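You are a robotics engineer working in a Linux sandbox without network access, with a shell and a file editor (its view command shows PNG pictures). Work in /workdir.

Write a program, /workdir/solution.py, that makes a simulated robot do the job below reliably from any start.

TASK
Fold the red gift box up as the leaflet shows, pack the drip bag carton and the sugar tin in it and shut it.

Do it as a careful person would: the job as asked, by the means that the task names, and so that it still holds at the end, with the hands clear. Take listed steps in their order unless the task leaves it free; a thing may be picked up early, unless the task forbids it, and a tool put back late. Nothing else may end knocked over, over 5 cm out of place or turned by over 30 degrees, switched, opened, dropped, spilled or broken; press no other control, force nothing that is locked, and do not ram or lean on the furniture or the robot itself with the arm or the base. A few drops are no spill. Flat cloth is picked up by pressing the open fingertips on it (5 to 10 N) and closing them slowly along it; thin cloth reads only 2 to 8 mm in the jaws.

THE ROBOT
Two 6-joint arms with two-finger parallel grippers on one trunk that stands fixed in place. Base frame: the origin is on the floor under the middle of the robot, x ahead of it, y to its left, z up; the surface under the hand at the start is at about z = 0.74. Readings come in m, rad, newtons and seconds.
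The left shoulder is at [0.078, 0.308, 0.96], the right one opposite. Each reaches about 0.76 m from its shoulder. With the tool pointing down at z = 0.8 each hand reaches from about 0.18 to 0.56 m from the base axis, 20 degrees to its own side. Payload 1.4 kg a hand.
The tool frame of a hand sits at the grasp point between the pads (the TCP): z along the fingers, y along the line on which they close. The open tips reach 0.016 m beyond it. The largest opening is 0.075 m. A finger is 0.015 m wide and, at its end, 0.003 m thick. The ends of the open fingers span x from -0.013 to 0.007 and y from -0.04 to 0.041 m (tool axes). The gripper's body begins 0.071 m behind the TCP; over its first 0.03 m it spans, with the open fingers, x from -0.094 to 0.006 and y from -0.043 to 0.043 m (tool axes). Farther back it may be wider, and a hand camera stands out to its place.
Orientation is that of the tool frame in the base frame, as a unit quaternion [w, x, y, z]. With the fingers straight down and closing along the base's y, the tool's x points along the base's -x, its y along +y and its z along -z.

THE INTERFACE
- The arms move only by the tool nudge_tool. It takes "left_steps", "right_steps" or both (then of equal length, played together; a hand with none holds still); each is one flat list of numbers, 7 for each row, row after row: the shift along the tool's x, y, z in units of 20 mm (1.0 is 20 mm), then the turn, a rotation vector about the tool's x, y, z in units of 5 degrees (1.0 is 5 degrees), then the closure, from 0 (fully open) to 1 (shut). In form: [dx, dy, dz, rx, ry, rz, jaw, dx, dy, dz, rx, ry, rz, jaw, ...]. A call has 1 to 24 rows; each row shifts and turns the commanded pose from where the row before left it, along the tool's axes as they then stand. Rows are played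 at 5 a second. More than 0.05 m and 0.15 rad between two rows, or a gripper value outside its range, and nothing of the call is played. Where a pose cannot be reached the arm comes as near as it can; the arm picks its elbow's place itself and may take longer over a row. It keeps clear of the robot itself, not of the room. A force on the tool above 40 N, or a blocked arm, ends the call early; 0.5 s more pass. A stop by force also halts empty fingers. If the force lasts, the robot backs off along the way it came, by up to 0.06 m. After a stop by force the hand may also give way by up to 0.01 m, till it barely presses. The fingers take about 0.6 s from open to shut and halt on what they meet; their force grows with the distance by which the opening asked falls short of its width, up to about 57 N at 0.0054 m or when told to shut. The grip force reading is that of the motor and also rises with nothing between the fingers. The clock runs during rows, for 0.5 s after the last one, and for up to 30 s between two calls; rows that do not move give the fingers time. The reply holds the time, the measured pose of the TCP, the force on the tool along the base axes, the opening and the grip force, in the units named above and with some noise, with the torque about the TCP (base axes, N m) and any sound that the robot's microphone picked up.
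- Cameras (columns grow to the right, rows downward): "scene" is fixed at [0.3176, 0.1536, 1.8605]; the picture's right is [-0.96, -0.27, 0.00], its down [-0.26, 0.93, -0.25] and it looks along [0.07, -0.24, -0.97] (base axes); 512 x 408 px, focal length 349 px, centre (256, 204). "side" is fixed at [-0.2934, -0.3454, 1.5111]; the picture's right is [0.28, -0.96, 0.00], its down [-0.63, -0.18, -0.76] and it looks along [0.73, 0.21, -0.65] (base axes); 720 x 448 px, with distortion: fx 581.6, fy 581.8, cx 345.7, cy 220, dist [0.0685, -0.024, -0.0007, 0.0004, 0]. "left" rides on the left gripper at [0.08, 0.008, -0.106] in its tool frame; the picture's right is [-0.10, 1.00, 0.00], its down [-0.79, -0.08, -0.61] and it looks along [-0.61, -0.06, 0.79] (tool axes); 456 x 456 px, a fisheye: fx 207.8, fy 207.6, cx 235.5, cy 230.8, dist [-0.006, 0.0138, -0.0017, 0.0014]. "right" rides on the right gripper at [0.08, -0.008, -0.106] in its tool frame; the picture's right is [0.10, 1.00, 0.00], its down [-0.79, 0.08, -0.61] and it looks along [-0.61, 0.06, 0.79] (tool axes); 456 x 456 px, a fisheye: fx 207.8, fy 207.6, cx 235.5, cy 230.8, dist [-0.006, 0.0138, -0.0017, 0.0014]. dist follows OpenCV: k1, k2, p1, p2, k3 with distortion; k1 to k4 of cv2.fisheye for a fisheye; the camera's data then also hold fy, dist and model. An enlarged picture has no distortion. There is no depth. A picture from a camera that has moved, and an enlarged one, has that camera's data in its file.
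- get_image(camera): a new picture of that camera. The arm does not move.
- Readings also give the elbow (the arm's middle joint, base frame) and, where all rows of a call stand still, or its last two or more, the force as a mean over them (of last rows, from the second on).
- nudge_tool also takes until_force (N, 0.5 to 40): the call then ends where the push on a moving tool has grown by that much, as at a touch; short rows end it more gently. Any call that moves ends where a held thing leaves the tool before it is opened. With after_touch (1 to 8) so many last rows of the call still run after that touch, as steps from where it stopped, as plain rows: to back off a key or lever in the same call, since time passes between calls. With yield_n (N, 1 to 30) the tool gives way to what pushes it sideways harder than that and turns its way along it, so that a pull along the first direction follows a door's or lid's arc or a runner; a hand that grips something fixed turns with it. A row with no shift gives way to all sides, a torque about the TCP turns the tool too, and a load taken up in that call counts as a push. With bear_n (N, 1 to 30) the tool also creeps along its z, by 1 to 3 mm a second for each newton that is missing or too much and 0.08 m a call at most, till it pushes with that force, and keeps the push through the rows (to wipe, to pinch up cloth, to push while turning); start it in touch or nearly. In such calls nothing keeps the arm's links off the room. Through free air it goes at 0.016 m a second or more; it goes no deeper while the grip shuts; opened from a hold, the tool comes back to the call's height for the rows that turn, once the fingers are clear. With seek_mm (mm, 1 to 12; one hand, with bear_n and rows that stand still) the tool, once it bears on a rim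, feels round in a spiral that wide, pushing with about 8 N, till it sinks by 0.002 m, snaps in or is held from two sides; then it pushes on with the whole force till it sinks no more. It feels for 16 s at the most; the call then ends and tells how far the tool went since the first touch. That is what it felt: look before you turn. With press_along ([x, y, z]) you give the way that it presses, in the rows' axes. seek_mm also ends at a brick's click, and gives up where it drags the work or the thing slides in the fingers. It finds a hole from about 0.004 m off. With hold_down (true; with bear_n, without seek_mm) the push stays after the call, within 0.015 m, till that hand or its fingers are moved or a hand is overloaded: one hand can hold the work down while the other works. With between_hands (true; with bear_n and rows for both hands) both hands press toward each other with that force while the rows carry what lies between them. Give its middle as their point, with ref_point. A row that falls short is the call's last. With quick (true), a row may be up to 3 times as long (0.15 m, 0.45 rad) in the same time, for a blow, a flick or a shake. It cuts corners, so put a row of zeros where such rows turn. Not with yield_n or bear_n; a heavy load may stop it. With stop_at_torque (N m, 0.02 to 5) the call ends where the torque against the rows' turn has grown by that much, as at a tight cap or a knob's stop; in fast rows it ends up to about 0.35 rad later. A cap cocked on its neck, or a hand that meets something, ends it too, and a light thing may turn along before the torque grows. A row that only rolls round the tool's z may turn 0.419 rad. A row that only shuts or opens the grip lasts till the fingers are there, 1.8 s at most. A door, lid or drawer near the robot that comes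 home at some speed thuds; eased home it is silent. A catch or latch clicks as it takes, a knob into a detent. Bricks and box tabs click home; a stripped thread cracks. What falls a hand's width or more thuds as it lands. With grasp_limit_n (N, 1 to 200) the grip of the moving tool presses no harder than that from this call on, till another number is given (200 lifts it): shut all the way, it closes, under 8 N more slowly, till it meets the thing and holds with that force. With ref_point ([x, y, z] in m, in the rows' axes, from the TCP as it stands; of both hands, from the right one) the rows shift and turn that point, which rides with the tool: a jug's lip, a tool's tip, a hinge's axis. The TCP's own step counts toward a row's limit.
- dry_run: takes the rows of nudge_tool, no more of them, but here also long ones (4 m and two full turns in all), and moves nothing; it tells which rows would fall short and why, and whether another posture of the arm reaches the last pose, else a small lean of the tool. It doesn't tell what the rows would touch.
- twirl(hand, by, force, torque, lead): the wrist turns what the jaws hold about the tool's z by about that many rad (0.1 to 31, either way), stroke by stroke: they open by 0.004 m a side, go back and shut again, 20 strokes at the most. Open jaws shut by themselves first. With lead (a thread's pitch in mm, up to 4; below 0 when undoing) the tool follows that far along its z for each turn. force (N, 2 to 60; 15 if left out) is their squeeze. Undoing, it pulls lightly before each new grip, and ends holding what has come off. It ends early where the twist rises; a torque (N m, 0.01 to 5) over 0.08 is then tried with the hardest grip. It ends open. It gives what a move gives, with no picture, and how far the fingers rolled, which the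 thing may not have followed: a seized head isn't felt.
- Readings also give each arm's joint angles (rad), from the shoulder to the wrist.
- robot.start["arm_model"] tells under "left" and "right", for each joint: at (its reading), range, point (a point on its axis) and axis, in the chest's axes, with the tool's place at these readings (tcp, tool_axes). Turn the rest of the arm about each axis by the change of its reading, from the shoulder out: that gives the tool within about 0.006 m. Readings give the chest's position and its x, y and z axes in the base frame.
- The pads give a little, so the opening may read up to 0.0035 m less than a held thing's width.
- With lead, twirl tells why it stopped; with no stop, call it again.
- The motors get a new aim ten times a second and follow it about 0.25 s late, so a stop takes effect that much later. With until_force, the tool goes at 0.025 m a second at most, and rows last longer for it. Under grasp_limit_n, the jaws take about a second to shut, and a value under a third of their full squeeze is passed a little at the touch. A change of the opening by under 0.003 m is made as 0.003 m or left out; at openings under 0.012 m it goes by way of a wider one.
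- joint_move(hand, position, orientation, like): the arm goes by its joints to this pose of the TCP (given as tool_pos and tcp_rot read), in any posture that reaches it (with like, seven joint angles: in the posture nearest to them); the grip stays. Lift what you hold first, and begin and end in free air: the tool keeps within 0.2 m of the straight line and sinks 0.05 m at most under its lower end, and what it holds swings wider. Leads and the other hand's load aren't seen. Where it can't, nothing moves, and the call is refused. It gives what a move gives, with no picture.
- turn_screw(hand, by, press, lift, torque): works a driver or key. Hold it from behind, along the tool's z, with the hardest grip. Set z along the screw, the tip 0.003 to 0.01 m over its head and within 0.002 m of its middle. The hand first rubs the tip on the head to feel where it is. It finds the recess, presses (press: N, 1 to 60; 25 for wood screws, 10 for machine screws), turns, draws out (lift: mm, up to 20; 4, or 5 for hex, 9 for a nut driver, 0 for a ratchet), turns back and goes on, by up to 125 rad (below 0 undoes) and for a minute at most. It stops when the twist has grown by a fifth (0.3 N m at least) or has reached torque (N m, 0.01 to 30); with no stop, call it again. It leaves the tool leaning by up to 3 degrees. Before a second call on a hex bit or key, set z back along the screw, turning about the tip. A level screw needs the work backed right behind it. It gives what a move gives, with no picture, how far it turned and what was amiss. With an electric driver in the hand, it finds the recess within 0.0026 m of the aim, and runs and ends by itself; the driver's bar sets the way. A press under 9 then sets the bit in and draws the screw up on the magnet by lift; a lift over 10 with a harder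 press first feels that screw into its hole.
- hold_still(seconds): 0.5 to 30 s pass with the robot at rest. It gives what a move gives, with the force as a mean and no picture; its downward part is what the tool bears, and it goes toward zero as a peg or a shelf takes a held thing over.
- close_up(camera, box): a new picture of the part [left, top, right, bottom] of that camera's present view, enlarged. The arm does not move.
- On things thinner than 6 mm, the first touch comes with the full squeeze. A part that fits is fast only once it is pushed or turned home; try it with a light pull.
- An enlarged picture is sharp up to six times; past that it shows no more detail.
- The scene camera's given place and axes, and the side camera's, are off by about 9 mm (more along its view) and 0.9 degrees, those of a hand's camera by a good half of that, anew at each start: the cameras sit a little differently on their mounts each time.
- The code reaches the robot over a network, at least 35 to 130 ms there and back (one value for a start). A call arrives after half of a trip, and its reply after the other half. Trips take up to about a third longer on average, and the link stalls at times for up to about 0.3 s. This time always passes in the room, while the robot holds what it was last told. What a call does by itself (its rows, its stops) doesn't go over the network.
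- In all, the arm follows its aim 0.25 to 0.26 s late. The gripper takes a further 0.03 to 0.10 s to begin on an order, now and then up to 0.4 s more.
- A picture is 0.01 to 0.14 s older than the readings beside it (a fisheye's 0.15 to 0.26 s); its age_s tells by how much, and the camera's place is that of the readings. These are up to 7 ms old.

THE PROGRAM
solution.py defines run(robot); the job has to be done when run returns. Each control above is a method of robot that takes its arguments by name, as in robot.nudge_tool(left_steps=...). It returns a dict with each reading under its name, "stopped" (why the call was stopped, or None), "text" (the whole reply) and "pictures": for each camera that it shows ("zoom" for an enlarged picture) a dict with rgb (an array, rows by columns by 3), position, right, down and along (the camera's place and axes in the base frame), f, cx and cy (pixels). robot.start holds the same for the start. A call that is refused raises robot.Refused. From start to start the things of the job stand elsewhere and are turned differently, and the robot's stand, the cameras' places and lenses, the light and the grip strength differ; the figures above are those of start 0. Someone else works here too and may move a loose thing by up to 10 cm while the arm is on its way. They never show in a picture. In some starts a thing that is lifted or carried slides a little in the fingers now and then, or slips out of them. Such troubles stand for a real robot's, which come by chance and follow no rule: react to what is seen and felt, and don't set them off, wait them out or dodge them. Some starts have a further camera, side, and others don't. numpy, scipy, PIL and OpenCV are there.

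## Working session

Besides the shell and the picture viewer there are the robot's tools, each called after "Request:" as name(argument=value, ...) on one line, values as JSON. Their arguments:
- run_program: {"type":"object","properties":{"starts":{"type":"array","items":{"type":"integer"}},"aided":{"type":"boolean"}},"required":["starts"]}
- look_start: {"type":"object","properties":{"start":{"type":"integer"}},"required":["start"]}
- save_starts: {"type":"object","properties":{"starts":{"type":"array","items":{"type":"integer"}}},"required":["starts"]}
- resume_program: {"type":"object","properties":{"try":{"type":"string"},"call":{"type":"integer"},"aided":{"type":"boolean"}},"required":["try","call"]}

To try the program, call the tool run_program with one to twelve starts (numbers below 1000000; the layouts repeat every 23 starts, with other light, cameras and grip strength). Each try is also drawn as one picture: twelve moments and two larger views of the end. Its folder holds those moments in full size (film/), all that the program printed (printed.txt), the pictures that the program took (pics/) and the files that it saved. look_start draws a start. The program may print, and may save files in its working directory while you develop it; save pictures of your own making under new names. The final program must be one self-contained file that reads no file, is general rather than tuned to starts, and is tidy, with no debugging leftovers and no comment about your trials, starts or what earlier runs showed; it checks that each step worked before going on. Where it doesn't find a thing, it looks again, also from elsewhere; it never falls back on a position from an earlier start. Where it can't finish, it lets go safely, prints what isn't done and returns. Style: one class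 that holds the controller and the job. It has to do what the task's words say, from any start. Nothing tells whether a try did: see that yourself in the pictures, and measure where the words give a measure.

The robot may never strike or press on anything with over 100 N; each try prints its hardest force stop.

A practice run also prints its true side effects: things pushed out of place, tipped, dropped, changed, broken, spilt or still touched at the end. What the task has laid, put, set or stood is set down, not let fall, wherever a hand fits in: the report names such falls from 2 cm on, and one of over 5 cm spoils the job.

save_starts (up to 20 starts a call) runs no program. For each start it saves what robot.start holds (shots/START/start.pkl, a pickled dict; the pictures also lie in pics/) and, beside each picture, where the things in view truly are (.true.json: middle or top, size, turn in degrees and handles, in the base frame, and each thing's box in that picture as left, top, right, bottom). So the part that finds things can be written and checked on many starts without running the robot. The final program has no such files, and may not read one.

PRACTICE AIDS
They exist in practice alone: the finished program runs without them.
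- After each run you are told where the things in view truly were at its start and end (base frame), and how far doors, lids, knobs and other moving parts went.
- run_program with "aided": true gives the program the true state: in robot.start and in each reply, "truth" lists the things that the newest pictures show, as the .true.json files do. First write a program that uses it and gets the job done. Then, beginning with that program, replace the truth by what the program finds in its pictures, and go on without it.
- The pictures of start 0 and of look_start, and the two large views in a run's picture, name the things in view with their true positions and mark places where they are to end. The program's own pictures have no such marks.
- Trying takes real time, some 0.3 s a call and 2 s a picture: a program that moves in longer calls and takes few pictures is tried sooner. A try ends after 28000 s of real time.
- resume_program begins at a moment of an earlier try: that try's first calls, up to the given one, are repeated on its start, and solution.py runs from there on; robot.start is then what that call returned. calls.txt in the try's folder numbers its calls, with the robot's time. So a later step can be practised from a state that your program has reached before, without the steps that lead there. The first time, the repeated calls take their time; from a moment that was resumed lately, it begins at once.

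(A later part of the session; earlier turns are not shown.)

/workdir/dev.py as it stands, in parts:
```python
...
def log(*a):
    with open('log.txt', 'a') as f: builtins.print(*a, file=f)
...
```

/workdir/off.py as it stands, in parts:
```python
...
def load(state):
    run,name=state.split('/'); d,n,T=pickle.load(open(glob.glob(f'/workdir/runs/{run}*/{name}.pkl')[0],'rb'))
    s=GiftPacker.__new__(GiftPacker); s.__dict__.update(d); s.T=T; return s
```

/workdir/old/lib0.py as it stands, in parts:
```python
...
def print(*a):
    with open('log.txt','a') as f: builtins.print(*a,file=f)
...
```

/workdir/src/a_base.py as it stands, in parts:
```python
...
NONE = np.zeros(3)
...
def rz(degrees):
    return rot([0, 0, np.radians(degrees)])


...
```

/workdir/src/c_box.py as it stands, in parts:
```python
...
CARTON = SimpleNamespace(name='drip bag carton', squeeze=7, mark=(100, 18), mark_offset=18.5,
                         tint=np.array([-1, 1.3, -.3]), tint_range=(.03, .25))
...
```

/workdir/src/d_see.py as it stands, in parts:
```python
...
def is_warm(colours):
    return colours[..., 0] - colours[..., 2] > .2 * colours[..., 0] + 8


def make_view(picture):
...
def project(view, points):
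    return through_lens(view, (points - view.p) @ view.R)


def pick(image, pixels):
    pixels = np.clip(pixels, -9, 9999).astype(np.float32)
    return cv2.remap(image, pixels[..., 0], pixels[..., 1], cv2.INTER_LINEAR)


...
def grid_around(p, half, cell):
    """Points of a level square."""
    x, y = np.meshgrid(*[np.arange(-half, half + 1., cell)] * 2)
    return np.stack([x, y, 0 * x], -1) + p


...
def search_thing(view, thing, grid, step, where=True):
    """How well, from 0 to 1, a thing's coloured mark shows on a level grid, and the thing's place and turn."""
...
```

```bash
cd /workdir && for s in 51 57; do ./S 077 $s; echo; done
```

```text
gauge [ 0.3 4. -0.7 0.2]|[48] cal [11] real 62 dbox [0 0 0 0 0]|[56]
>> put_aside|[81]
>> put_aside| spot suga right [-6. -1. 1.]| spot suga right [-6. -1. 1.]|[101]
>> drag_blank|[110]
>> drag_blank 1|gauge [-0.2 3.1 0.6 0.8]|[165] cal [11, 13] real 247|[165]
>> slant_lid|~ lid=28 tuck=8|[187] dbox [ 0 -1 0 0 0] lid=9 tuck=0
>> raise_front|[192] pinch 3.0 dbox [ 1 13 11 1 9] back=5 front=16|~ dbox [6 7 0 0 0] back=0 front=122 lid=11|[200] dbox [ 0 -1 0 0 0] front=69
>> push_front_over|~ front=147 LFE=-28 RFE=-28|[215] front=87 LFE=-13 RFE=-13
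>> draw_back_up|[220] pinch 2.4 front=78 lid=14 tuck=13|~ dbox [0 0 0 0 0] back=88 lid=18 tuck=-5|[230] back=44 lid=13 tuck=-0
>> push_back_over|~ dbox [ 0 -1 0 0 0] back=160 front=77 LBE=-76 lid=-64 RBE=-76| IK MISS 244 (6, 'left', [460.0, 261.0, 859.0], [-0.25, 1.1, 1.01, 1.53, 0.62, -0.57])|[249] dbox [0 0 0 1 0] back=92 LBE=-43 lid=-35 RBE=-43
>> turn_box|[252] pinch 2.2 dbox [ 0 -2 0 0 0] back=88 front=90|[260] dbox [0 0 0 1 0] back=86 front=88
>> fold_ears|~ dbox [ 0 -1 0 1 0] back=81 LBE=154|~ front=79 LBE=90 LFE=156|[281] dbox [1 0 0 1 0] LFE=91
>> fold_ears|~ back=79 RBE=152|~ RBE=88 RFE=158|[302] dbox [0 0 0 1 0] front=78 RFE=92
>> set_walls|[331] dbox [1 0 0 1 0] back=92 front=88
>> set_walls 1|[348] back=87
>> slant_side|~ RI=27 RT=16|[368] dbox [0 0 0 1 0] RI=12 RT=4
>> fold_side|~ RFE=89 RI=34 RO=88 RT=98| HEARD 389 heard: click, click|[398] dbox [ 0 -1 0 0 0] RBE=90 RI=86 RO=90 RT=94
>> slant_side|~ dbox [0 0 0 0 0] LI=22 LT=15|[416] dbox [1 0 0 1 0] LI=9 LT=3
>> fold_side|~ dbox [0 1 0 1 0] LFE=89 LI=37 LO=88 LT=98| HEARD 430 heard: click, click|[446] dbox [ 1 -1 0 1 0] back=89 front=89 LI=86 LO=90 LT=94
>> turn_box|[449] pinch 2.2 dbox [1 2 0 0 0]|[462] dbox [1 0 0 1 0]
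>> put_in| spot drip left [ 5. -2. -1.]|[494]
>> put_in| STOPPED 507 row 14 (right hand): the held thing left the tool|[523]
>> put_in 1| STOPPED 537 row 6 (right hand): the held thing left the tool|[553]
>> put_in 2|[580]
>> fold_wing|[586] pinch 2.2 back=91 lid=13 tuck=4|~ dbox [ 1 3 0 -1 0] LW=159 lid=14|[605] dbox [1 0 0 1 0] LW=93 lid=4 tuck=1
>> fold_wing|[612] pinch 2.2 lid=17 tuck=3|~ dbox [0 2 0 1 0] RW=164|[631] dbox [ 1 -1 0 1 0] lid=4 RW=96 tuck=2
>> fold_tuck|[638] pinch 2.2 lid=18 tuck=3|~ dbox [1 1 0 0 0] lid=-13 tuck=98|[652] dbox [1 0 0 1 0] back=89 lid=-0 tuck=56
>> shut_lid| IK MISS 656 (21, 'left', [503.0, 57.0, 889.0], [0.22, 1.31, 0.36, 1.53, 0.63, -0.21])|~ dbox [3 0 0 2 0] back=91 lid=91 tuck=88|[684] END t=1648 real 1806 dbox [ 0 -1 0 0 0]|

gauge [-12.2 2.7 1.5 0. ]|[49] cal [11] real 64 dbox [0 0 0 0 0]|[57]
>> put_aside| spot drip left [-5. 4. 1.]|[83]
>> put_aside|[104]
>> drag_blank|[113] dbox [ 0 0 0 -1 0]
>> drag_blank 1|gauge [-11.9 1.8 4.3 0.5]|[168] cal [11, 13] real 252 dbox [0 0 0 0 0]|[168]
>> slant_lid|~ lid=27 tuck=8|[190] dbox [1 0 0 0 0] lid=9 tuck=0
>> raise_front|[195] pinch 3.3 dbox [ 1 14 11 1 8] back=5 front=16|~ dbox [11 5 0 0 0] back=-0 front=123 lid=10|[203] dbox [1 0 0 0 0] front=70
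>> push_front_over|~ front=147 LFE=-28 RFE=-28|[220] front=88 LFE=-13 RFE=-13
>> draw_back_up|[225] pinch 2.6 front=78 lid=12 tuck=14|~ back=85 lid=19 tuck=-4|[235] dbox [0 0 0 0 0] back=43 lid=12 tuck=-0
>> push_back_over|~ back=159 front=77 LBE=-73 lid=-64 RBE=-73|[253] dbox [1 0 0 0 0] back=91 LBE=-40 lid=-34 RBE=-40
>> turn_box|[256] pinch 2.3 dbox [ 1 -2 0 1 0] back=88 front=90|[264] dbox [-1 0 0 0 0] back=84 front=88
>> fold_ears|~ back=81 LBE=155|~ front=79 LBE=90 LFE=155|[285] dbox [0 1 0 0 0] LFE=90
>> fold_ears|~ back=79 RBE=151|~ front=78 RBE=88 RFE=157|[306] RFE=92
>> set_walls|[335] dbox [0 0 0 0 0] back=88 front=88 RW=-1
>> slant_side|~ dbox [0 1 0 0 0] RI=21 RT=16|[353] dbox [0 0 0 0 0] RI=7 RT=4
>> fold_side|~ dbox [0 1 0 0 0] RFE=89 RI=29 RO=88 RT=99| LOOK RT=99/70 RI=80/109|[387] dbox [-1 0 0 0 0] back=87 front=87 RBE=90 RI=109 RO=90 RT=70
>> fold_side 1|~ RI=62 RO=84|~ RI=86 RO=88 RT=72| HEARD 402 heard: click, click|[417] dbox [0 0 0 0 0] back=88 front=88 RO=90 RT=94
>> slant_side|~ LI=21 LT=16|[435] dbox [0 1 0 0 0] LI=8 LT=4
>> fold_side|~ LBE=89 LFE=89 LI=34 LO=88 LT=98| HEARD 449 heard: click, click|[470] dbox [0 0 0 0 0] back=89 front=89 LI=86 LO=90 LT=94
>> put_in| spot drip left [-5. 4. -1.]|[503]
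>> put_in|[530]
>> fold_wing|[536] pinch 2.3 back=91 lid=12 tuck=3|~ dbox [ 0 4 0 -2 0] LW=160 lid=14|[555] dbox [0 2 0 0 0] LW=93 lid=3 tuck=0
>> turn_box|[558] pinch 2.3 dbox [0 0 0 0 0]|[566]
>> fold_wing|[573] pinch 2.0 lid=18 tuck=1|~ dbox [0 2 0 0 0] RW=164|[592] dbox [1 1 0 0 0] lid=4 RW=96 tuck=0
>> fold_tuck|[599] pinch 2.0 lid=17| IK MISS 601 (4, 'left', [473.0, 52.0, 902.0], [0.4, 0.59, 2.56, -1.44, 0.97, -1.47])|~ dbox [1 2 0 0 0] lid=-17 tuck=98|[613] dbox [1 1 0 0 0] back=90 lid=-0 tuck=56
>> shut_lid|~ dbox [1 0 0 0 0] back=91 lid=91 tuck=88|[645] END t=1677 real 1870 dbox [0 1 0 0 0]|
```

```bash
cd /workdir && sed -n 430,452p runs/077_start54/calls.txt | cut -c1-140; ls runs/077_start54/pics | sed -n '1,400p' | grep png | tail -75 | head -30 | tr '\n' ' '; cat mont.py; ./S 077 56 slant_side; ./S 077 58 slant_side put_in;  ./S 077 61 slant_side put_in;  ./S 077 62 slant_side put_in
```

```text
430 1131.3 s hold_still
431 1131.5 s get_image
432 1131.8 s close_up
433 1137.7 s nudge_tool
434 1139.1 s nudge_tool
435 1139.2 s close_up
436 1140.3 s nudge_tool
437 1141.5 s nudge_tool
438 1141.7 s close_up
439 1143.3 s nudge_tool
440 1144.7 s nudge_tool
441 1150.2 s nudge_tool
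442 1152.2 s nudge_tool
443 1154.9 s nudge_tool
444 1155.8 s joint_move
445 1156.6 s joint_move
446 1157.7 s hold_still
447 1157.8 s close_up
448 1158.0 s close_up
449 1158.1 s close_up
450 1158.7 s close_up
451 1164.5 s nudge_tool
452 1167.1 s nudge_tool
217_zoom.png 230_zoom.png 231_zoom.png 232_zoom.png 248_zoom.png 249_zoom.png 250_zoom.png 265_zoom.png 266_zoom.png 267_zoom.png 285_zoom.png 286_zoom.png 287_zoom.png 297_zoom.png 298_zoom.png 299_zoom.png 320_zoom.png 321_zoom.png 322_zoom.png 343_zoom.png 344_zoom.png 345_zoom.png 374_zoom.png 375_zoom.png 376_zoom.png 393_zoom.png 394_zoom.png 395_zoom.png 425_zoom.png 426_zoom.png import sys,glob
from PIL import Image
# mont.py run cols width [pattern] [from] [to]
run=sys.argv[1]; cols=int(sys.argv[2]); w=int(sys.argv[3]); pat=sys.argv[4] if len(sys.argv)>4 else 'pics/*zoom.png'
d=sorted(glob.glob('runs/*'))[-1] if run=='-' else glob.glob(f'runs/{run}*')[0]
fs=sorted(glob.glob(f'{d}/{pat}'))
if len(sys.argv)>5: fs=eval('fs['+sys.argv[5]+']') if ':' in sys.argv[5] else [fs[int(i)] for i in sys.argv[5].split(',')]
ims=[Image.open(f).convert('RGB') for f in fs]; ims=[i.resize((w,int(i.height*w/i.width)),Image.LANCZOS) for i in ims]
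h=max(i.height for i in ims)
W=Image.new('RGB',(w*cols,h*((len(ims)+cols-1)//cols)))
from PIL import ImageDraw
for i,im in enumerate(ims):
    ImageDraw.Draw(im).text((3,3),fs[i].split('/')[-1],fill=(0,255,0)); W.paste(im,((i%cols)*w,(i//cols)*h))
W.save('m0.png'); print(d,len(fs))
>> slant_side|~ RI=5 RT=-1|[357] dbox [0 0 0 0 0]
>> slant_side 1|~ dbox [-3 0 0 0 0] RI=24 RT=14|[373] dbox [ 0 -1 0 0 0] RI=11 RT=3
>> fold_side|~ RFE=89 RI=38 RO=86 RT=86| HEARD 387 heard: click, click|[403] dbox [0 0 0 0 0] RI=86 RO=90 RT=94
>> slant_side|~ LI=22 LT=16|[421] LI=9 LT=4
>> fold_side|~ LBE=89 LFE=89 LI=29 LO=88 LT=99| HEARD 442 heard: click, click|[456] back=89 front=89 LI=86 LO=90 LT=94
>> put_in|[487] dbox [-1 0 0 0 0]
>> put_in|[513]
>> fold_wing|[519] pinch 2.1 back=91 lid=12 tuck=8|~ dbox [ 2 7 0 -1 0] LW=85 lid=14 tuck=7|[538] dbox [-1 0 0 0 0] back=90 LW=66 lid=4 tuck=1
>> fold_wing 1|[545] pinch 2.1 lid=15 tuck=6|~ dbox [ 2 8 0 -2 0] LW=87 tuck=9|[564] dbox [-1 -1 0 1 0] LW=84 lid=4 tuck=2
>> fold_wing 2|[571] pinch 2.1 lid=15 tuck=8|~ dbox [0 2 0 0 0] LW=162 lid=16|[589] dbox [-1 0 0 0 0] LW=92 lid=4 tuck=3
>> turn_box|[592] pinch 2.1 dbox [0 2 0 0 0] lid=3|[600] dbox [-2 -1 0 0 0]
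>> fold_wing|[607] pinch 2.1 lid=18 tuck=5|~ dbox [-3 6 0 2 0] RW=172 tuck=6|[626] dbox [-1 -1 0 0 0] lid=4 RW=101 tuck=1
>> fold_tuck|[633] pinch 2.1 lid=20 RBE=90 RFE=90 RO=90 tuck=3| IK MISS 635 (4, 'left', [472.0, 50.0, 904.0], [0.41, 0.58, 2.57, -1.45, 0.95, -1.48])|~ dbox [-1 0 0 0 0] lid=-17 tuck=98|[647] lid=3 RO=90 tuck=54
>> shut_lid|~ dbox [-1 0 0 1 0] back=91 lid=91 tuck=88|[679] END t=1760 real 2015 dbox [-1 -1 0 0 0]|
>> slant_side|~ RI=22 RT=16|[330] dbox [1 0 0 0 0] RI=8 RT=4
>> fold_side| STOPPED 338 row 6 (right hand): the held thing left the tool| STOPPED 341 row 4 (right hand): the held thing left the tool| STOPPED 344 row 3 (right hand): the held thing left the tool|~ dbox [-3 5 0 1 0] RFE=89 RI=36 RO=86 RT=86| HEARD 353 heard: click, click|[369] dbox [1 0 0 0 0] back=88 RI=86 RO=90 RT=94
>> slant_side|~ dbox [2 0 0 0 0] LI=22 LT=16|[387] dbox [1 0 0 0 0] LI=9 LT=4
>> fold_side|~ LI=31 LO=88 LT=98| HEARD 401 heard: click, click|[417] back=89 front=89 LBE=90 LI=86 LO=90 LT=94
>> turn_box|[420] pinch 2.3 dbox [1 1 0 0 0]|[433] dbox [1 0 0 0 0]
>> put_in|
>> slant_side|~ dbox [1 0 0 0 0] RI=22 RT=16|[346] dbox [ 0 -1 0 0 0] RI=8 RT=3
>> fold_side|~ dbox [1 1 0 0 0] RFE=89 RI=40 RO=87 RT=91| HEARD 360 heard: click, click|[376] dbox [ 0 -1 0 0 0] RBE=90 RI=86 RO=90 RT=94
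>> slant_side|~ dbox [ 1 -1 0 0 0] LI=23 LT=14|[396] dbox [ 0 -1 0 0 0] LI=9 LT=-0
>> slant_side 1|~ dbox [ 1 -1 0 0 0] LI=43 LT=11|[414] dbox [ 0 -1 0 0 0] LI=22 LT=1
>> fold_side|~ LFE=89 LI=46 LO=89 LT=98| STOPPED 425 row 1 (left hand): the held thing left the tool| HEARD 438 heard: click, click|[452] dbox [-1 -1 0 -1 0] back=89 front=89 LI=86 LO=90 LT=94
>> put_in|
>> slant_side|~ RI=22 RT=16|[391] dbox [0 0 0 0 0] RI=9 RT=4
>> fold_side|~ RBE=91 RFE=91 RI=31 RO=88 RT=98| HEARD 405 heard: click, click|[421] RBE=90 RFE=90 RI=86 RO=90 RT=94
>> slant_side|~ dbox [1 0 0 0 0] LI=20 LT=16|[439] dbox [0 0 0 0 0] LI=8 LT=4
>> fold_side|~ LBE=89 LFE=89 LI=31 LO=88 LT=98| HEARD 453 heard: click, click|[474] dbox [-1 1 0 0 0] back=89 LI=86 LO=90 LT=94
>> put_in|
```

```bash
cd /workdir && ls runs/077_start54/pics | grep png | tail -46 | tr '\n' ' '; python mont.py 077_start54 4 400 'pics/*zoom.png' '-17:-9'
```

```text
426_zoom.png 427_zoom.png 443_zoom.png 444_zoom.png 445_zoom.png 475_zoom.png 476_zoom.png 477_zoom.png 481_scene.png 482_zoom.png 485_zoom.png 488_zoom.png 497_zoom.png 498_zoom.png 499_zoom.png 500_zoom.png 503_zoom.png 506_zoom.png 515_zoom.png 516_zoom.png 517_zoom.png 518_zoom.png 522_zoom.png 525_zoom.png 534_zoom.png 535_zoom.png 536_zoom.png 537_zoom.png 540_zoom.png 543_zoom.png 552_zoom.png 553_zoom.png 554_zoom.png 555_zoom.png 558_zoom.png 561_zoom.png 571_zoom.png 572_zoom.png 573_zoom.png 574_zoom.png 577_zoom.png 580_zoom.png 589_zoom.png 590_zoom.png 591_zoom.png 592_zoom.png runs/077_start54 8
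```

View /workdir/m0.png

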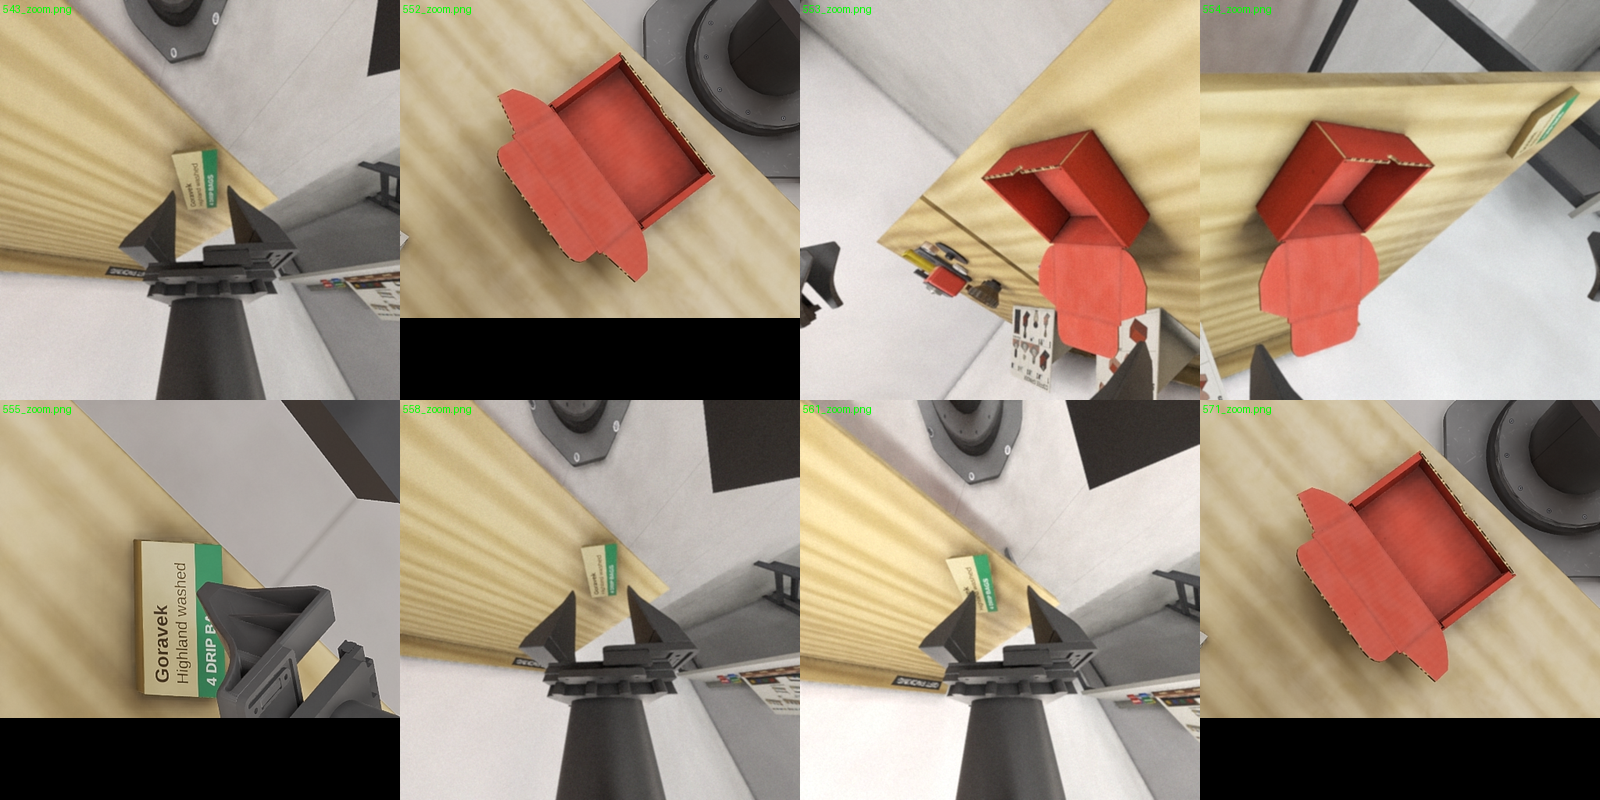

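```bash
cd /workdir
cat runs/077_start54/pics/558_zoom.json | head -c 700; echo
cat > ts.py <<'E'
import glob, json, pickle, sys
exec(''.join(open(f).read() for f in sorted(glob.glob('src/[a-d]_*.py'))))
out=[]
for f in sorted(glob.glob('runs/07[17]_*/pics/*zoom.png')+glob.glob('runs/068_*/pics/*zoom.png')):
    im=cv2.imread(f)[...,::-1]; c=im.astype(np.float32)+10
    g=((c@CARTON.tint/c.sum(-1))>.15).astype(np.uint8)
    n,lab,st,cen=cv2.connectedComponentsWithStats(g)
    if n<2 or st[1:,4].max()<120: continue
    j=json.load(open(f[:-3]+'json')); j['rgb']=im; v=make_view(j)
    px=cen[1+st[1:,4].argmax()]
    if abs(px-np.array(im.shape[1::-1])/2).max()>110: continue
    ray=v.R@[*(px-v.centre)/v.focus,1]; p=v.p+ray*(760-v.p[2])/ray[2]
    s,q,yaw=search_thing(v,CARTON,grid_around(p,100,2),3)
    if s>.55: out.append((f,s,q,yaw,p))
pickle.dump(out,open('cartons.pkl','wb')); print(len(out))
E
time python ts.py
```

```text
{"position": [0.244, 0.3623, 0.9306], "right": [-0.7339, 0.6791, 0.0154], "down": [0.5188, 0.5457, 0.6581], "along": [0.4385, 0.4909, -0.7528], "f": 106.3, "cx": 227.8, "cy": 227.8, "age_s": 0.23}
207
real	1m26.020s
user	1m21.686s
sys	0m2.193s
```

```bash
cd /workdir && cat > ts2.py <<'E'
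import glob, json, pickle, sys
exec(''.join(open(f).read() for f in sorted(glob.glob('src/[a-d]_*.py'))))
rows=[]
for f,s,q,yaw,p in pickle.load(open('cartons.pkl','rb')):
    im=cv2.imread(f)[...,::-1]; j=json.load(open(f[:-3]+'json')); j['rgb']=im; v=make_view(j)
    # stripe centre
    cands=[q+rz(yaw)@[0,k*18.5,0] for k in (-1,1)]
    tint=lambda c:(lambda col:(col@CARTON.tint/col.sum(-1)).mean())(pick(v.image,project(v,grid_around(NONE,40,1)[35:-35]@rz(yaw).T+c))+10)
    m=max(cands,key=tint)
    R=[]
    for side in (-1,1):
        face=grid_around(NONE,44,1)[24:-24]@rz(yaw).T+m+rz(yaw)@[0,side*18.5,0]
        old=abs(np.diff(pick(v.image[...,1],project(v,face)))).mean()
        face=grid_around(NONE,44,1)[30:-30]@rz(yaw).T+m+rz(yaw)@[0,side*26,0]
        col=pick(v.image,project(v,face)); g=col[...,1]
        bh=cv2.morphologyEx(g,cv2.MORPH_BLACKHAT,np.ones((13,13)))*is_warm(col)
        R.append([old,np.percentile(abs(np.diff(g)),75),np.percentile(bh,75),bh.mean()])
    R=np.array(R); rows.append((f,s,np.log(R[1]/(R[0]+1e-3)+1e-3),m,yaw,v))
L=np.array([r[2] for r in rows]); sg=np.sign(L.sum(1)); L=L*sg[:,None]
np.set_printoptions(precision=2,suppress=True,linewidth=200)
print(np.sort(L,0)[:10].T)
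ims=[]
for i in np.argsort(L.min(1))[:16]:
    f,s,_,m,yaw,v=rows[i]; print(f[5:],round(s,2),L[i])
    ims.append(pick(v.image,project(v,grid_around(NONE,70,.7)@rz(yaw+(180 if sg[i]<0 else 0)).T+m))[:200,:200,::-1])
cv2.imwrite('m0.png',np.vstack([np.hstack(ims[:8]),np.hstack(ims[8:])]))
E
python ts2.py
```

```text
[[-1.65 -1.59 -1.56 -1.56 -1.52 -1.52 -1.51 -1.49 -1.49 -1.49]
 [-3.25 -3.05 -3.01 -3.   -2.97 -2.95 -2.94 -2.84 -2.79 -2.79]
 [-1.88 -1.79 -1.14 -1.14 -1.07 -0.95 -0.9  -0.78 -0.63 -0.13]
 [-2.37 -1.63 -1.63 -1.61 -1.5  -1.48 -1.44 -1.4  -1.38 -1.37]]
068_start44/pics/058_zoom.png 0.88 [-1.65 -3.25  6.91  1.5 ]
071_start56/pics/068_zoom.png 0.86 [-1.32 -3.05  8.2  -1.24]
071_start67/pics/069_zoom.png 0.81 [-1.45 -3.01  6.91 -0.55]
077_start56/pics/068_zoom.png 0.86 [-1.34 -3.    8.27 -1.23]
068_start31/pics/563_zoom.png 0.8 [-1.59 -2.97  6.91 -0.35]
071_start67/pics/093_zoom.png 0.82 [-1.37 -2.95  7.98 -1.38]
071_start67/pics/548_zoom.png 0.82 [-1.36 -2.94  8.01 -1.37]
068_start44/pics/570_zoom.png 0.84 [-1.49 -2.84  6.91  2.33]
077_start56/pics/510_zoom.png 0.87 [-1.49 -2.79  8.43 -1.44]
077_start57/pics/550_zoom.png 0.75 [-1.56 -2.79  9.12 -0.71]
068_start31/pics/058_zoom.png 0.84 [-1.52 -2.77  8.45 -0.45]
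071_start56/pics/484_zoom.png 0.87 [-1.49 -2.73  8.28 -1.48]
077_start54/pics/068_zoom.png 0.84 [-1.32 -2.72  8.14 -1.29]
077_start58/pics/067_zoom.png 0.82 [-1.33 -2.67  6.91  0.17]
071_start53/pics/088_zoom.png 0.8 [-1.39 -2.58  8.49 -1.61]
068_start31/pics/089_zoom.png 0.86 [-1.38 -2.58  8.58 -1.4 ][ WARN:0@3.683] global loadsave.cpp:1063 imwrite_ Unsupported depth image for selected encoder is fallbacked to CV_8U.
```

View /workdir/m0.png

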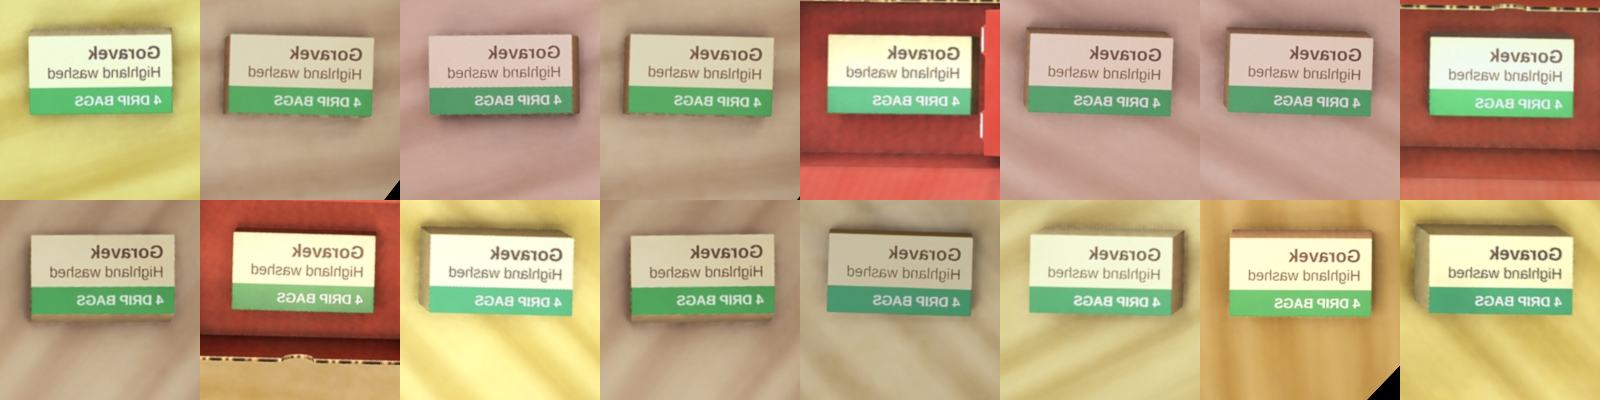

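```bash
cd /workdir && sed -i 's/\*is_warm(col)//' ts2.py && sed -i 's/L.min(1))\[:16\]/L[:,1:3].min(1))[:16]/' ts2.py && python ts2.py 2>&1 | grep -v WARN
```

```text
[[-0.01 -0.01  0.    0.02  0.03  0.03  0.04  0.07  0.09  0.09]
 [-0.01 -0.    0.05  0.06  0.06  0.07  0.07  0.09  0.11  0.12]
 [-1.03 -0.93 -0.64 -0.61 -0.41 -0.22  0.11  0.15  0.21  0.26]
 [-0.35 -0.25 -0.24 -0.23 -0.19 -0.19 -0.18 -0.17 -0.13 -0.13]]
071_start50/pics/518_zoom.png 0.8 [ 1.19  2.31 -1.03 -0.18]
071_start48/pics/556_zoom.png 0.86 [ 1.04  2.37 -0.93 -0.08]
071_start46/pics/530_zoom.png 0.83 [ 1.05  2.2  -0.64 -0.35]
071_start50/pics/515_zoom.png 0.79 [ 0.88  1.99 -0.61 -0.23]
071_start48/pics/553_zoom.png 0.85 [ 0.83  2.14 -0.41 -0.17]
071_start46/pics/527_zoom.png 0.82 [ 0.67  1.55 -0.22 -0.25]
077_start54/pics/580_zoom.png 0.79 [-0.01 -0.01  0.75  0.3 ]
077_start54/pics/543_zoom.png 0.79 [ 0.02 -0.    0.88  0.36]
077_start54/pics/522_zoom.png 0.83 [0.03 0.05 1.64 1.13]
077_start54/pics/506_zoom.png 0.79 [0.   0.06 0.7  0.24]
077_start54/pics/558_zoom.png 0.83 [0.03 0.06 1.52 1.1 ]
077_start54/pics/078_zoom.png 0.78 [0.09 0.07 0.87 0.64]
077_start62/pics/536_zoom.png 0.76 [0.04 0.07 1.1  0.6 ]
077_start54/pics/488_zoom.png 0.8 [0.09 0.09 0.78 0.39]
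077_start54/pics/592_zoom.png 0.73 [0.78 1.65 0.11 0.68]
077_start62/pics/078_zoom.png 0.77 [-0.01  0.11  1.24  0.8 ]
```

View /workdir/m0.png

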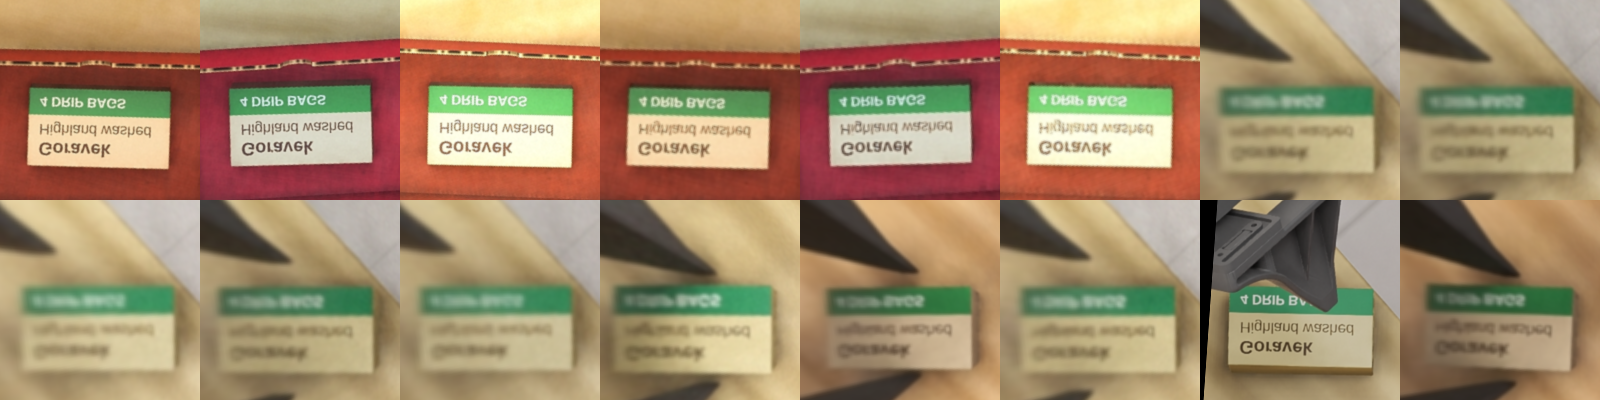

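```bash
cd /workdir && sed -n '494,540p' runs/077_start51/calls.txt | awk '{printf "%s:%s:%s ", $1,$2,substr($4,1,5)}'; echo; cat runs/077_start51/printed.txt runs/077_start62/printed.txt; ./S 077 62 . slant_lid; grep -l "not in the fingers" runs/0[67]*/printed.txt; grep -c "left the tool" runs/07[17]*/log.txt | tr '\n' ' '; ls runs/077_start51
```

```text
494:1216.5:close 495:1220.6:nudge 496:1220.7:close 497:1221.8:nudge 498:1223.0:nudge 499:1223.0:close 500:1225.0:nudge 501:1225.0:close 502:1226.0:nudge 503:1227.0:nudge 504:1227.9:nudge 505:1231.6:nudge 506:1232.7:nudge 507:1237.1:nudge 508:1237.9:joint 509:1238.6:joint 510:1241.8:nudge 511:1243.1:nudge 512:1244.7:nudge 513:1247.2:nudge 514:1252.6:nudge 515:1254.2:nudge 516:1254.9:joint 517:1255.7:joint 518:1256.7:hold_ 519:1256.8:close 520:1256.8:close 521:1256.9:close 522:1257.5:close 523:1257.8:close 524:1263.5:nudge 525:1265.0:nudge 526:1265.1:close 527:1266.1:nudge 528:1267.3:nudge 529:1267.3:close 530:1269.3:nudge 531:1269.4:close 532:1270.4:nudge 533:1271.3:nudge 534:1272.1:nudge 535:1275.9:nudge 536:1277.0:nudge 537:1279.4:nudge 538:1280.1:joint 539:1280.9:joint 540:1282.2:nudge 
packing the sugar tin: the sugar tin is not in the fingers
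packing the sugar tin: the sugar tin is not in the fingers
The box is folded, packed and shut.
putting the drip bag carton aside: the drip bag carton is not in the fingers
The box is folded, packed and shut.
gauge [7.1 0.1 0.6 0.3]|[49] cal [11] real 60 dbox [0 0 0 0 0]| IK MISS 51 (3, 'right', [270.0, -450.0, 1000.0], [-0.52, 0.1, 1.59, 1.45, 1.58, -0.52])| IK MISS 54 (3, 'right', [270.0, -450.0, 1000.0], [-0.52, 0.1, 1.59, 1.45, 1.58, -0.52])|[57]
>> put_aside| STOPPED 71 row 3 (left hand): the held thing left the tool| IK MISS 76 (3, 'right', [270.0, -450.0, 1000.0], [-0.52, 0.1, 1.59, 1.45, 1.58, -0.52])| IK MISS 79 (3, 'right', [270.0, -450.0, 1000.0], [-0.52, 0.1, 1.59, 1.45, 1.58, -0.52])| IK MISS 84 (3, 'right', [270.0, -450.0, 1000.0], [-0.52, 0.1, 1.59, 1.45, 1.58, -0.52])|[87]
>> put_aside| IK MISS 89 (3, 'right', [270.0, -450.0, 1000.0], [-0.52, 0.1, 1.59, 1.45, 1.58, -0.52])|[108]
>> drag_blank|[118]
>> drag_blank 1|[127] dbox [ 0 -1 0 0 0]
>> drag_blank 2|[136]
>> drag_blank 3|gauge [9.3 0.8 1. 0.5]|[191] cal [11, 13] real 293 dbox [0 0 0 0 0]|[191]
>> slant_lid|~ lid=27 tuck=8|[213] lid=9 tuck=0
>> raise_front|[218] pinch 2.9 dbox [ 1 13 13 1 10] back=5 front=16|~ dbox [7 6 0 0 0] back=-0 front=122 lid=11|[226] dbox [1 0 0 1 0] front=69
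>> push_front_over|~ front=150 LFE=-42 RFE=-42|[241] dbox [ 0 -1 0 1 0] front=89 LFE=-20 RFE=-20
>> draw_back_up|[246] pinch 2.1 front=77 lid=14 tuck=13|~ dbox [0 0 0 0 0] back=87 lid=18 tuck=-5|[256] back=44 lid=12 tuck=-1
>> push_back_over| IK MISS 259 (5, 'left', [459.0, 248.0, 834.0], [-0.24, 1.16, 1.02, 1.46, 0.56, -0.56])|~ dbox [ 1 -1 0 0 0] back=160 LBE=-76 lid=-65 RBE=-76| IK MISS 269 (10, 'left', [460.0, 258.0, 864.0], [-0.25, 1.05, 1.05, 1.46, 0.6, -0.51])|[274] dbox [1 0 0 1 0] back=92 LBE=-43 lid=-35 RBE=-43
>> turn_box|[277] pinch 2.1 dbox [ 1 -1 0 0 0] back=88 front=90|[285] dbox [0 0 0 0 0] back=86 front=89
>> fold_ears|~ back=81 LBE=151|~ front=80 LBE=88 LFE=155|[306] LFE=91
>> fold_ears|~ back=65 RBE=158|~ back=69 front=79 RBE=92 RFE=158|[327] dbox [0 1 0 0 0] RFE=93
>> set_walls|[356] dbox [0 0 0 0 0] back=92 front=89
>> set_walls 1|[373] dbox [-1 1 0 0 0] back=88
>> slant_side|~ RI=22 RT=16|[391] dbox [0 0 0 0 0] RI=9 RT=4
>> fold_side|~ RBE=91 RFE=91 RI=31 RO=88 RT=98| HEARD 405 heard: click, click|[421] RBE=90 RFE=90 RI=86 RO=90 RT=94
>> slant_side|~ dbox [1 0 0 0 0] LI=20 LT=16|[439] dbox [0 0 0 0 0] LI=8 LT=4
>> fold_side|~ LBE=89 LFE=89 LI=31 LO=88 LT=98| HEARD 453 heard: click, click|[474] dbox [-1 1 0 0 0] back=89 LI=86 LO=90 LT=94
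>> put_in| spot drip left [ 7. 0. -1.]|[507] dbox [-1 0 0 0 0]
>> put_in|[535]
>> fold_wing|[541] pinch 2.1 back=91 LO=90 lid=14 tuck=3|~ dbox [ 0 3 0 -1 0] LO=90 LW=172 tuck=4|[560] dbox [-1 1 0 0 0] LW=101 lid=4 tuck=2
>> turn_box|[563] pinch 2.1 dbox [-1 0 0 0 0]|[571] dbox [-1 1 0 0 0]
>> fold_wing|[578] pinch 1.9 lid=17 tuck=4|~ dbox [-2 6 0 1 0] back=90 lid=19 RW=172|[597] dbox [0 0 0 0 0] lid=4 RW=101 tuck=2
>> fold_tuck|[604] pinch 1.9 lid=19 RO=90 tuck=3|~ lid=-16 tuck=100|[618] dbox [0 0 0 1 0] lid=-1 RO=90 tuck=58
>> shut_lid| STOPPED 631 row 2 (right hand): the held thing left the tool|~ dbox [2 2 0 3 0] back=91 lid=91 tuck=88|[653] END t=1626 real 1799 dbox [0 0 0 0 0]|
runs/068_start44/printed.txt
runs/071_start48/printed.txt
runs/071_start55/printed.txt
runs/071_start56/printed.txt
runs/077_start51/printed.txt
runs/077_start62/printed.txt
runs/071_start46/log.txt:0 runs/071_start48/log.txt:1 runs/071_start49/log.txt:0 runs/071_start50/log.txt:2 runs/071_start52/log.txt:1 runs/071_start53/log.txt:0 runs/071_start55/log.txt:1 runs/071_start56/log.txt:0 runs/071_start60/log.txt:0 runs/071_start67/log.txt:0 runs/077_start49/log.txt:0 runs/077_start51/log.txt:2 runs/077_start54/log.txt:0 runs/077_start56/log.txt:0 runs/077_start57/log.txt:0 runs/077_start58/log.txt:3 runs/077_start61/log.txt:1 runs/077_start62/log.txt:2 c101.pkl
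c110.pkl
c165.pkl
c187.pkl
c200.pkl
c215.pkl
c230.pkl
c249.pkl
c260.pkl
c281.pkl
c302.pkl
c331.pkl
c348.pkl
c368.pkl
c398.pkl
c416.pkl
c446.pkl
c462.pkl
c494.pkl
c523.pkl
c553.pkl
c56.pkl
c580.pkl
c605.pkl
c631.pkl
c652.pkl
c81.pkl
calls.txt
film
film.png
log.txt
look01.pkl
look02.pkl
look03.pkl
look04.pkl
look05.pkl
look06.pkl
look07.pkl
look08.pkl
look09.pkl
look10.pkl
look11.pkl
look12.pkl
look13.pkl
look14.pkl
look15.pkl
look16.pkl
look17.pkl
look18.pkl
look19.pkl
look20.pkl
look21.pkl
look22.pkl
look23.pkl
pics
printed.txt
solution.py
```

```bash
cd /workdir && ls runs/077_start51/pics | grep png | tail -45 | tr '\n' ' '; python mont.py 077_start51 5 320 'pics/*zoom.png' '-33:-18'
```

```text
515_zoom.png 517_zoom.png 520_zoom.png 522_zoom.png 539_zoom.png 540_zoom.png 541_zoom.png 542_zoom.png 546_scene.png 547_zoom.png 549_zoom.png 552_zoom.png 554_zoom.png 572_zoom.png 573_zoom.png 574_zoom.png 575_zoom.png 576_zoom.png 579_zoom.png 582_zoom.png 584_zoom.png 603_zoom.png 604_zoom.png 605_zoom.png 606_zoom.png 607_zoom.png 610_zoom.png 613_zoom.png 615_zoom.png 631_zoom.png 632_zoom.png 633_zoom.png 634_zoom.png 658_zoom.png 659_zoom.png 660_zoom.png 686_zoom.png 687_zoom.png 688_zoom.png 707_zoom.png 708_zoom.png 709_zoom.png 740_zoom.png 741_zoom.png 742_zoom.png runs/077_start51 15
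```

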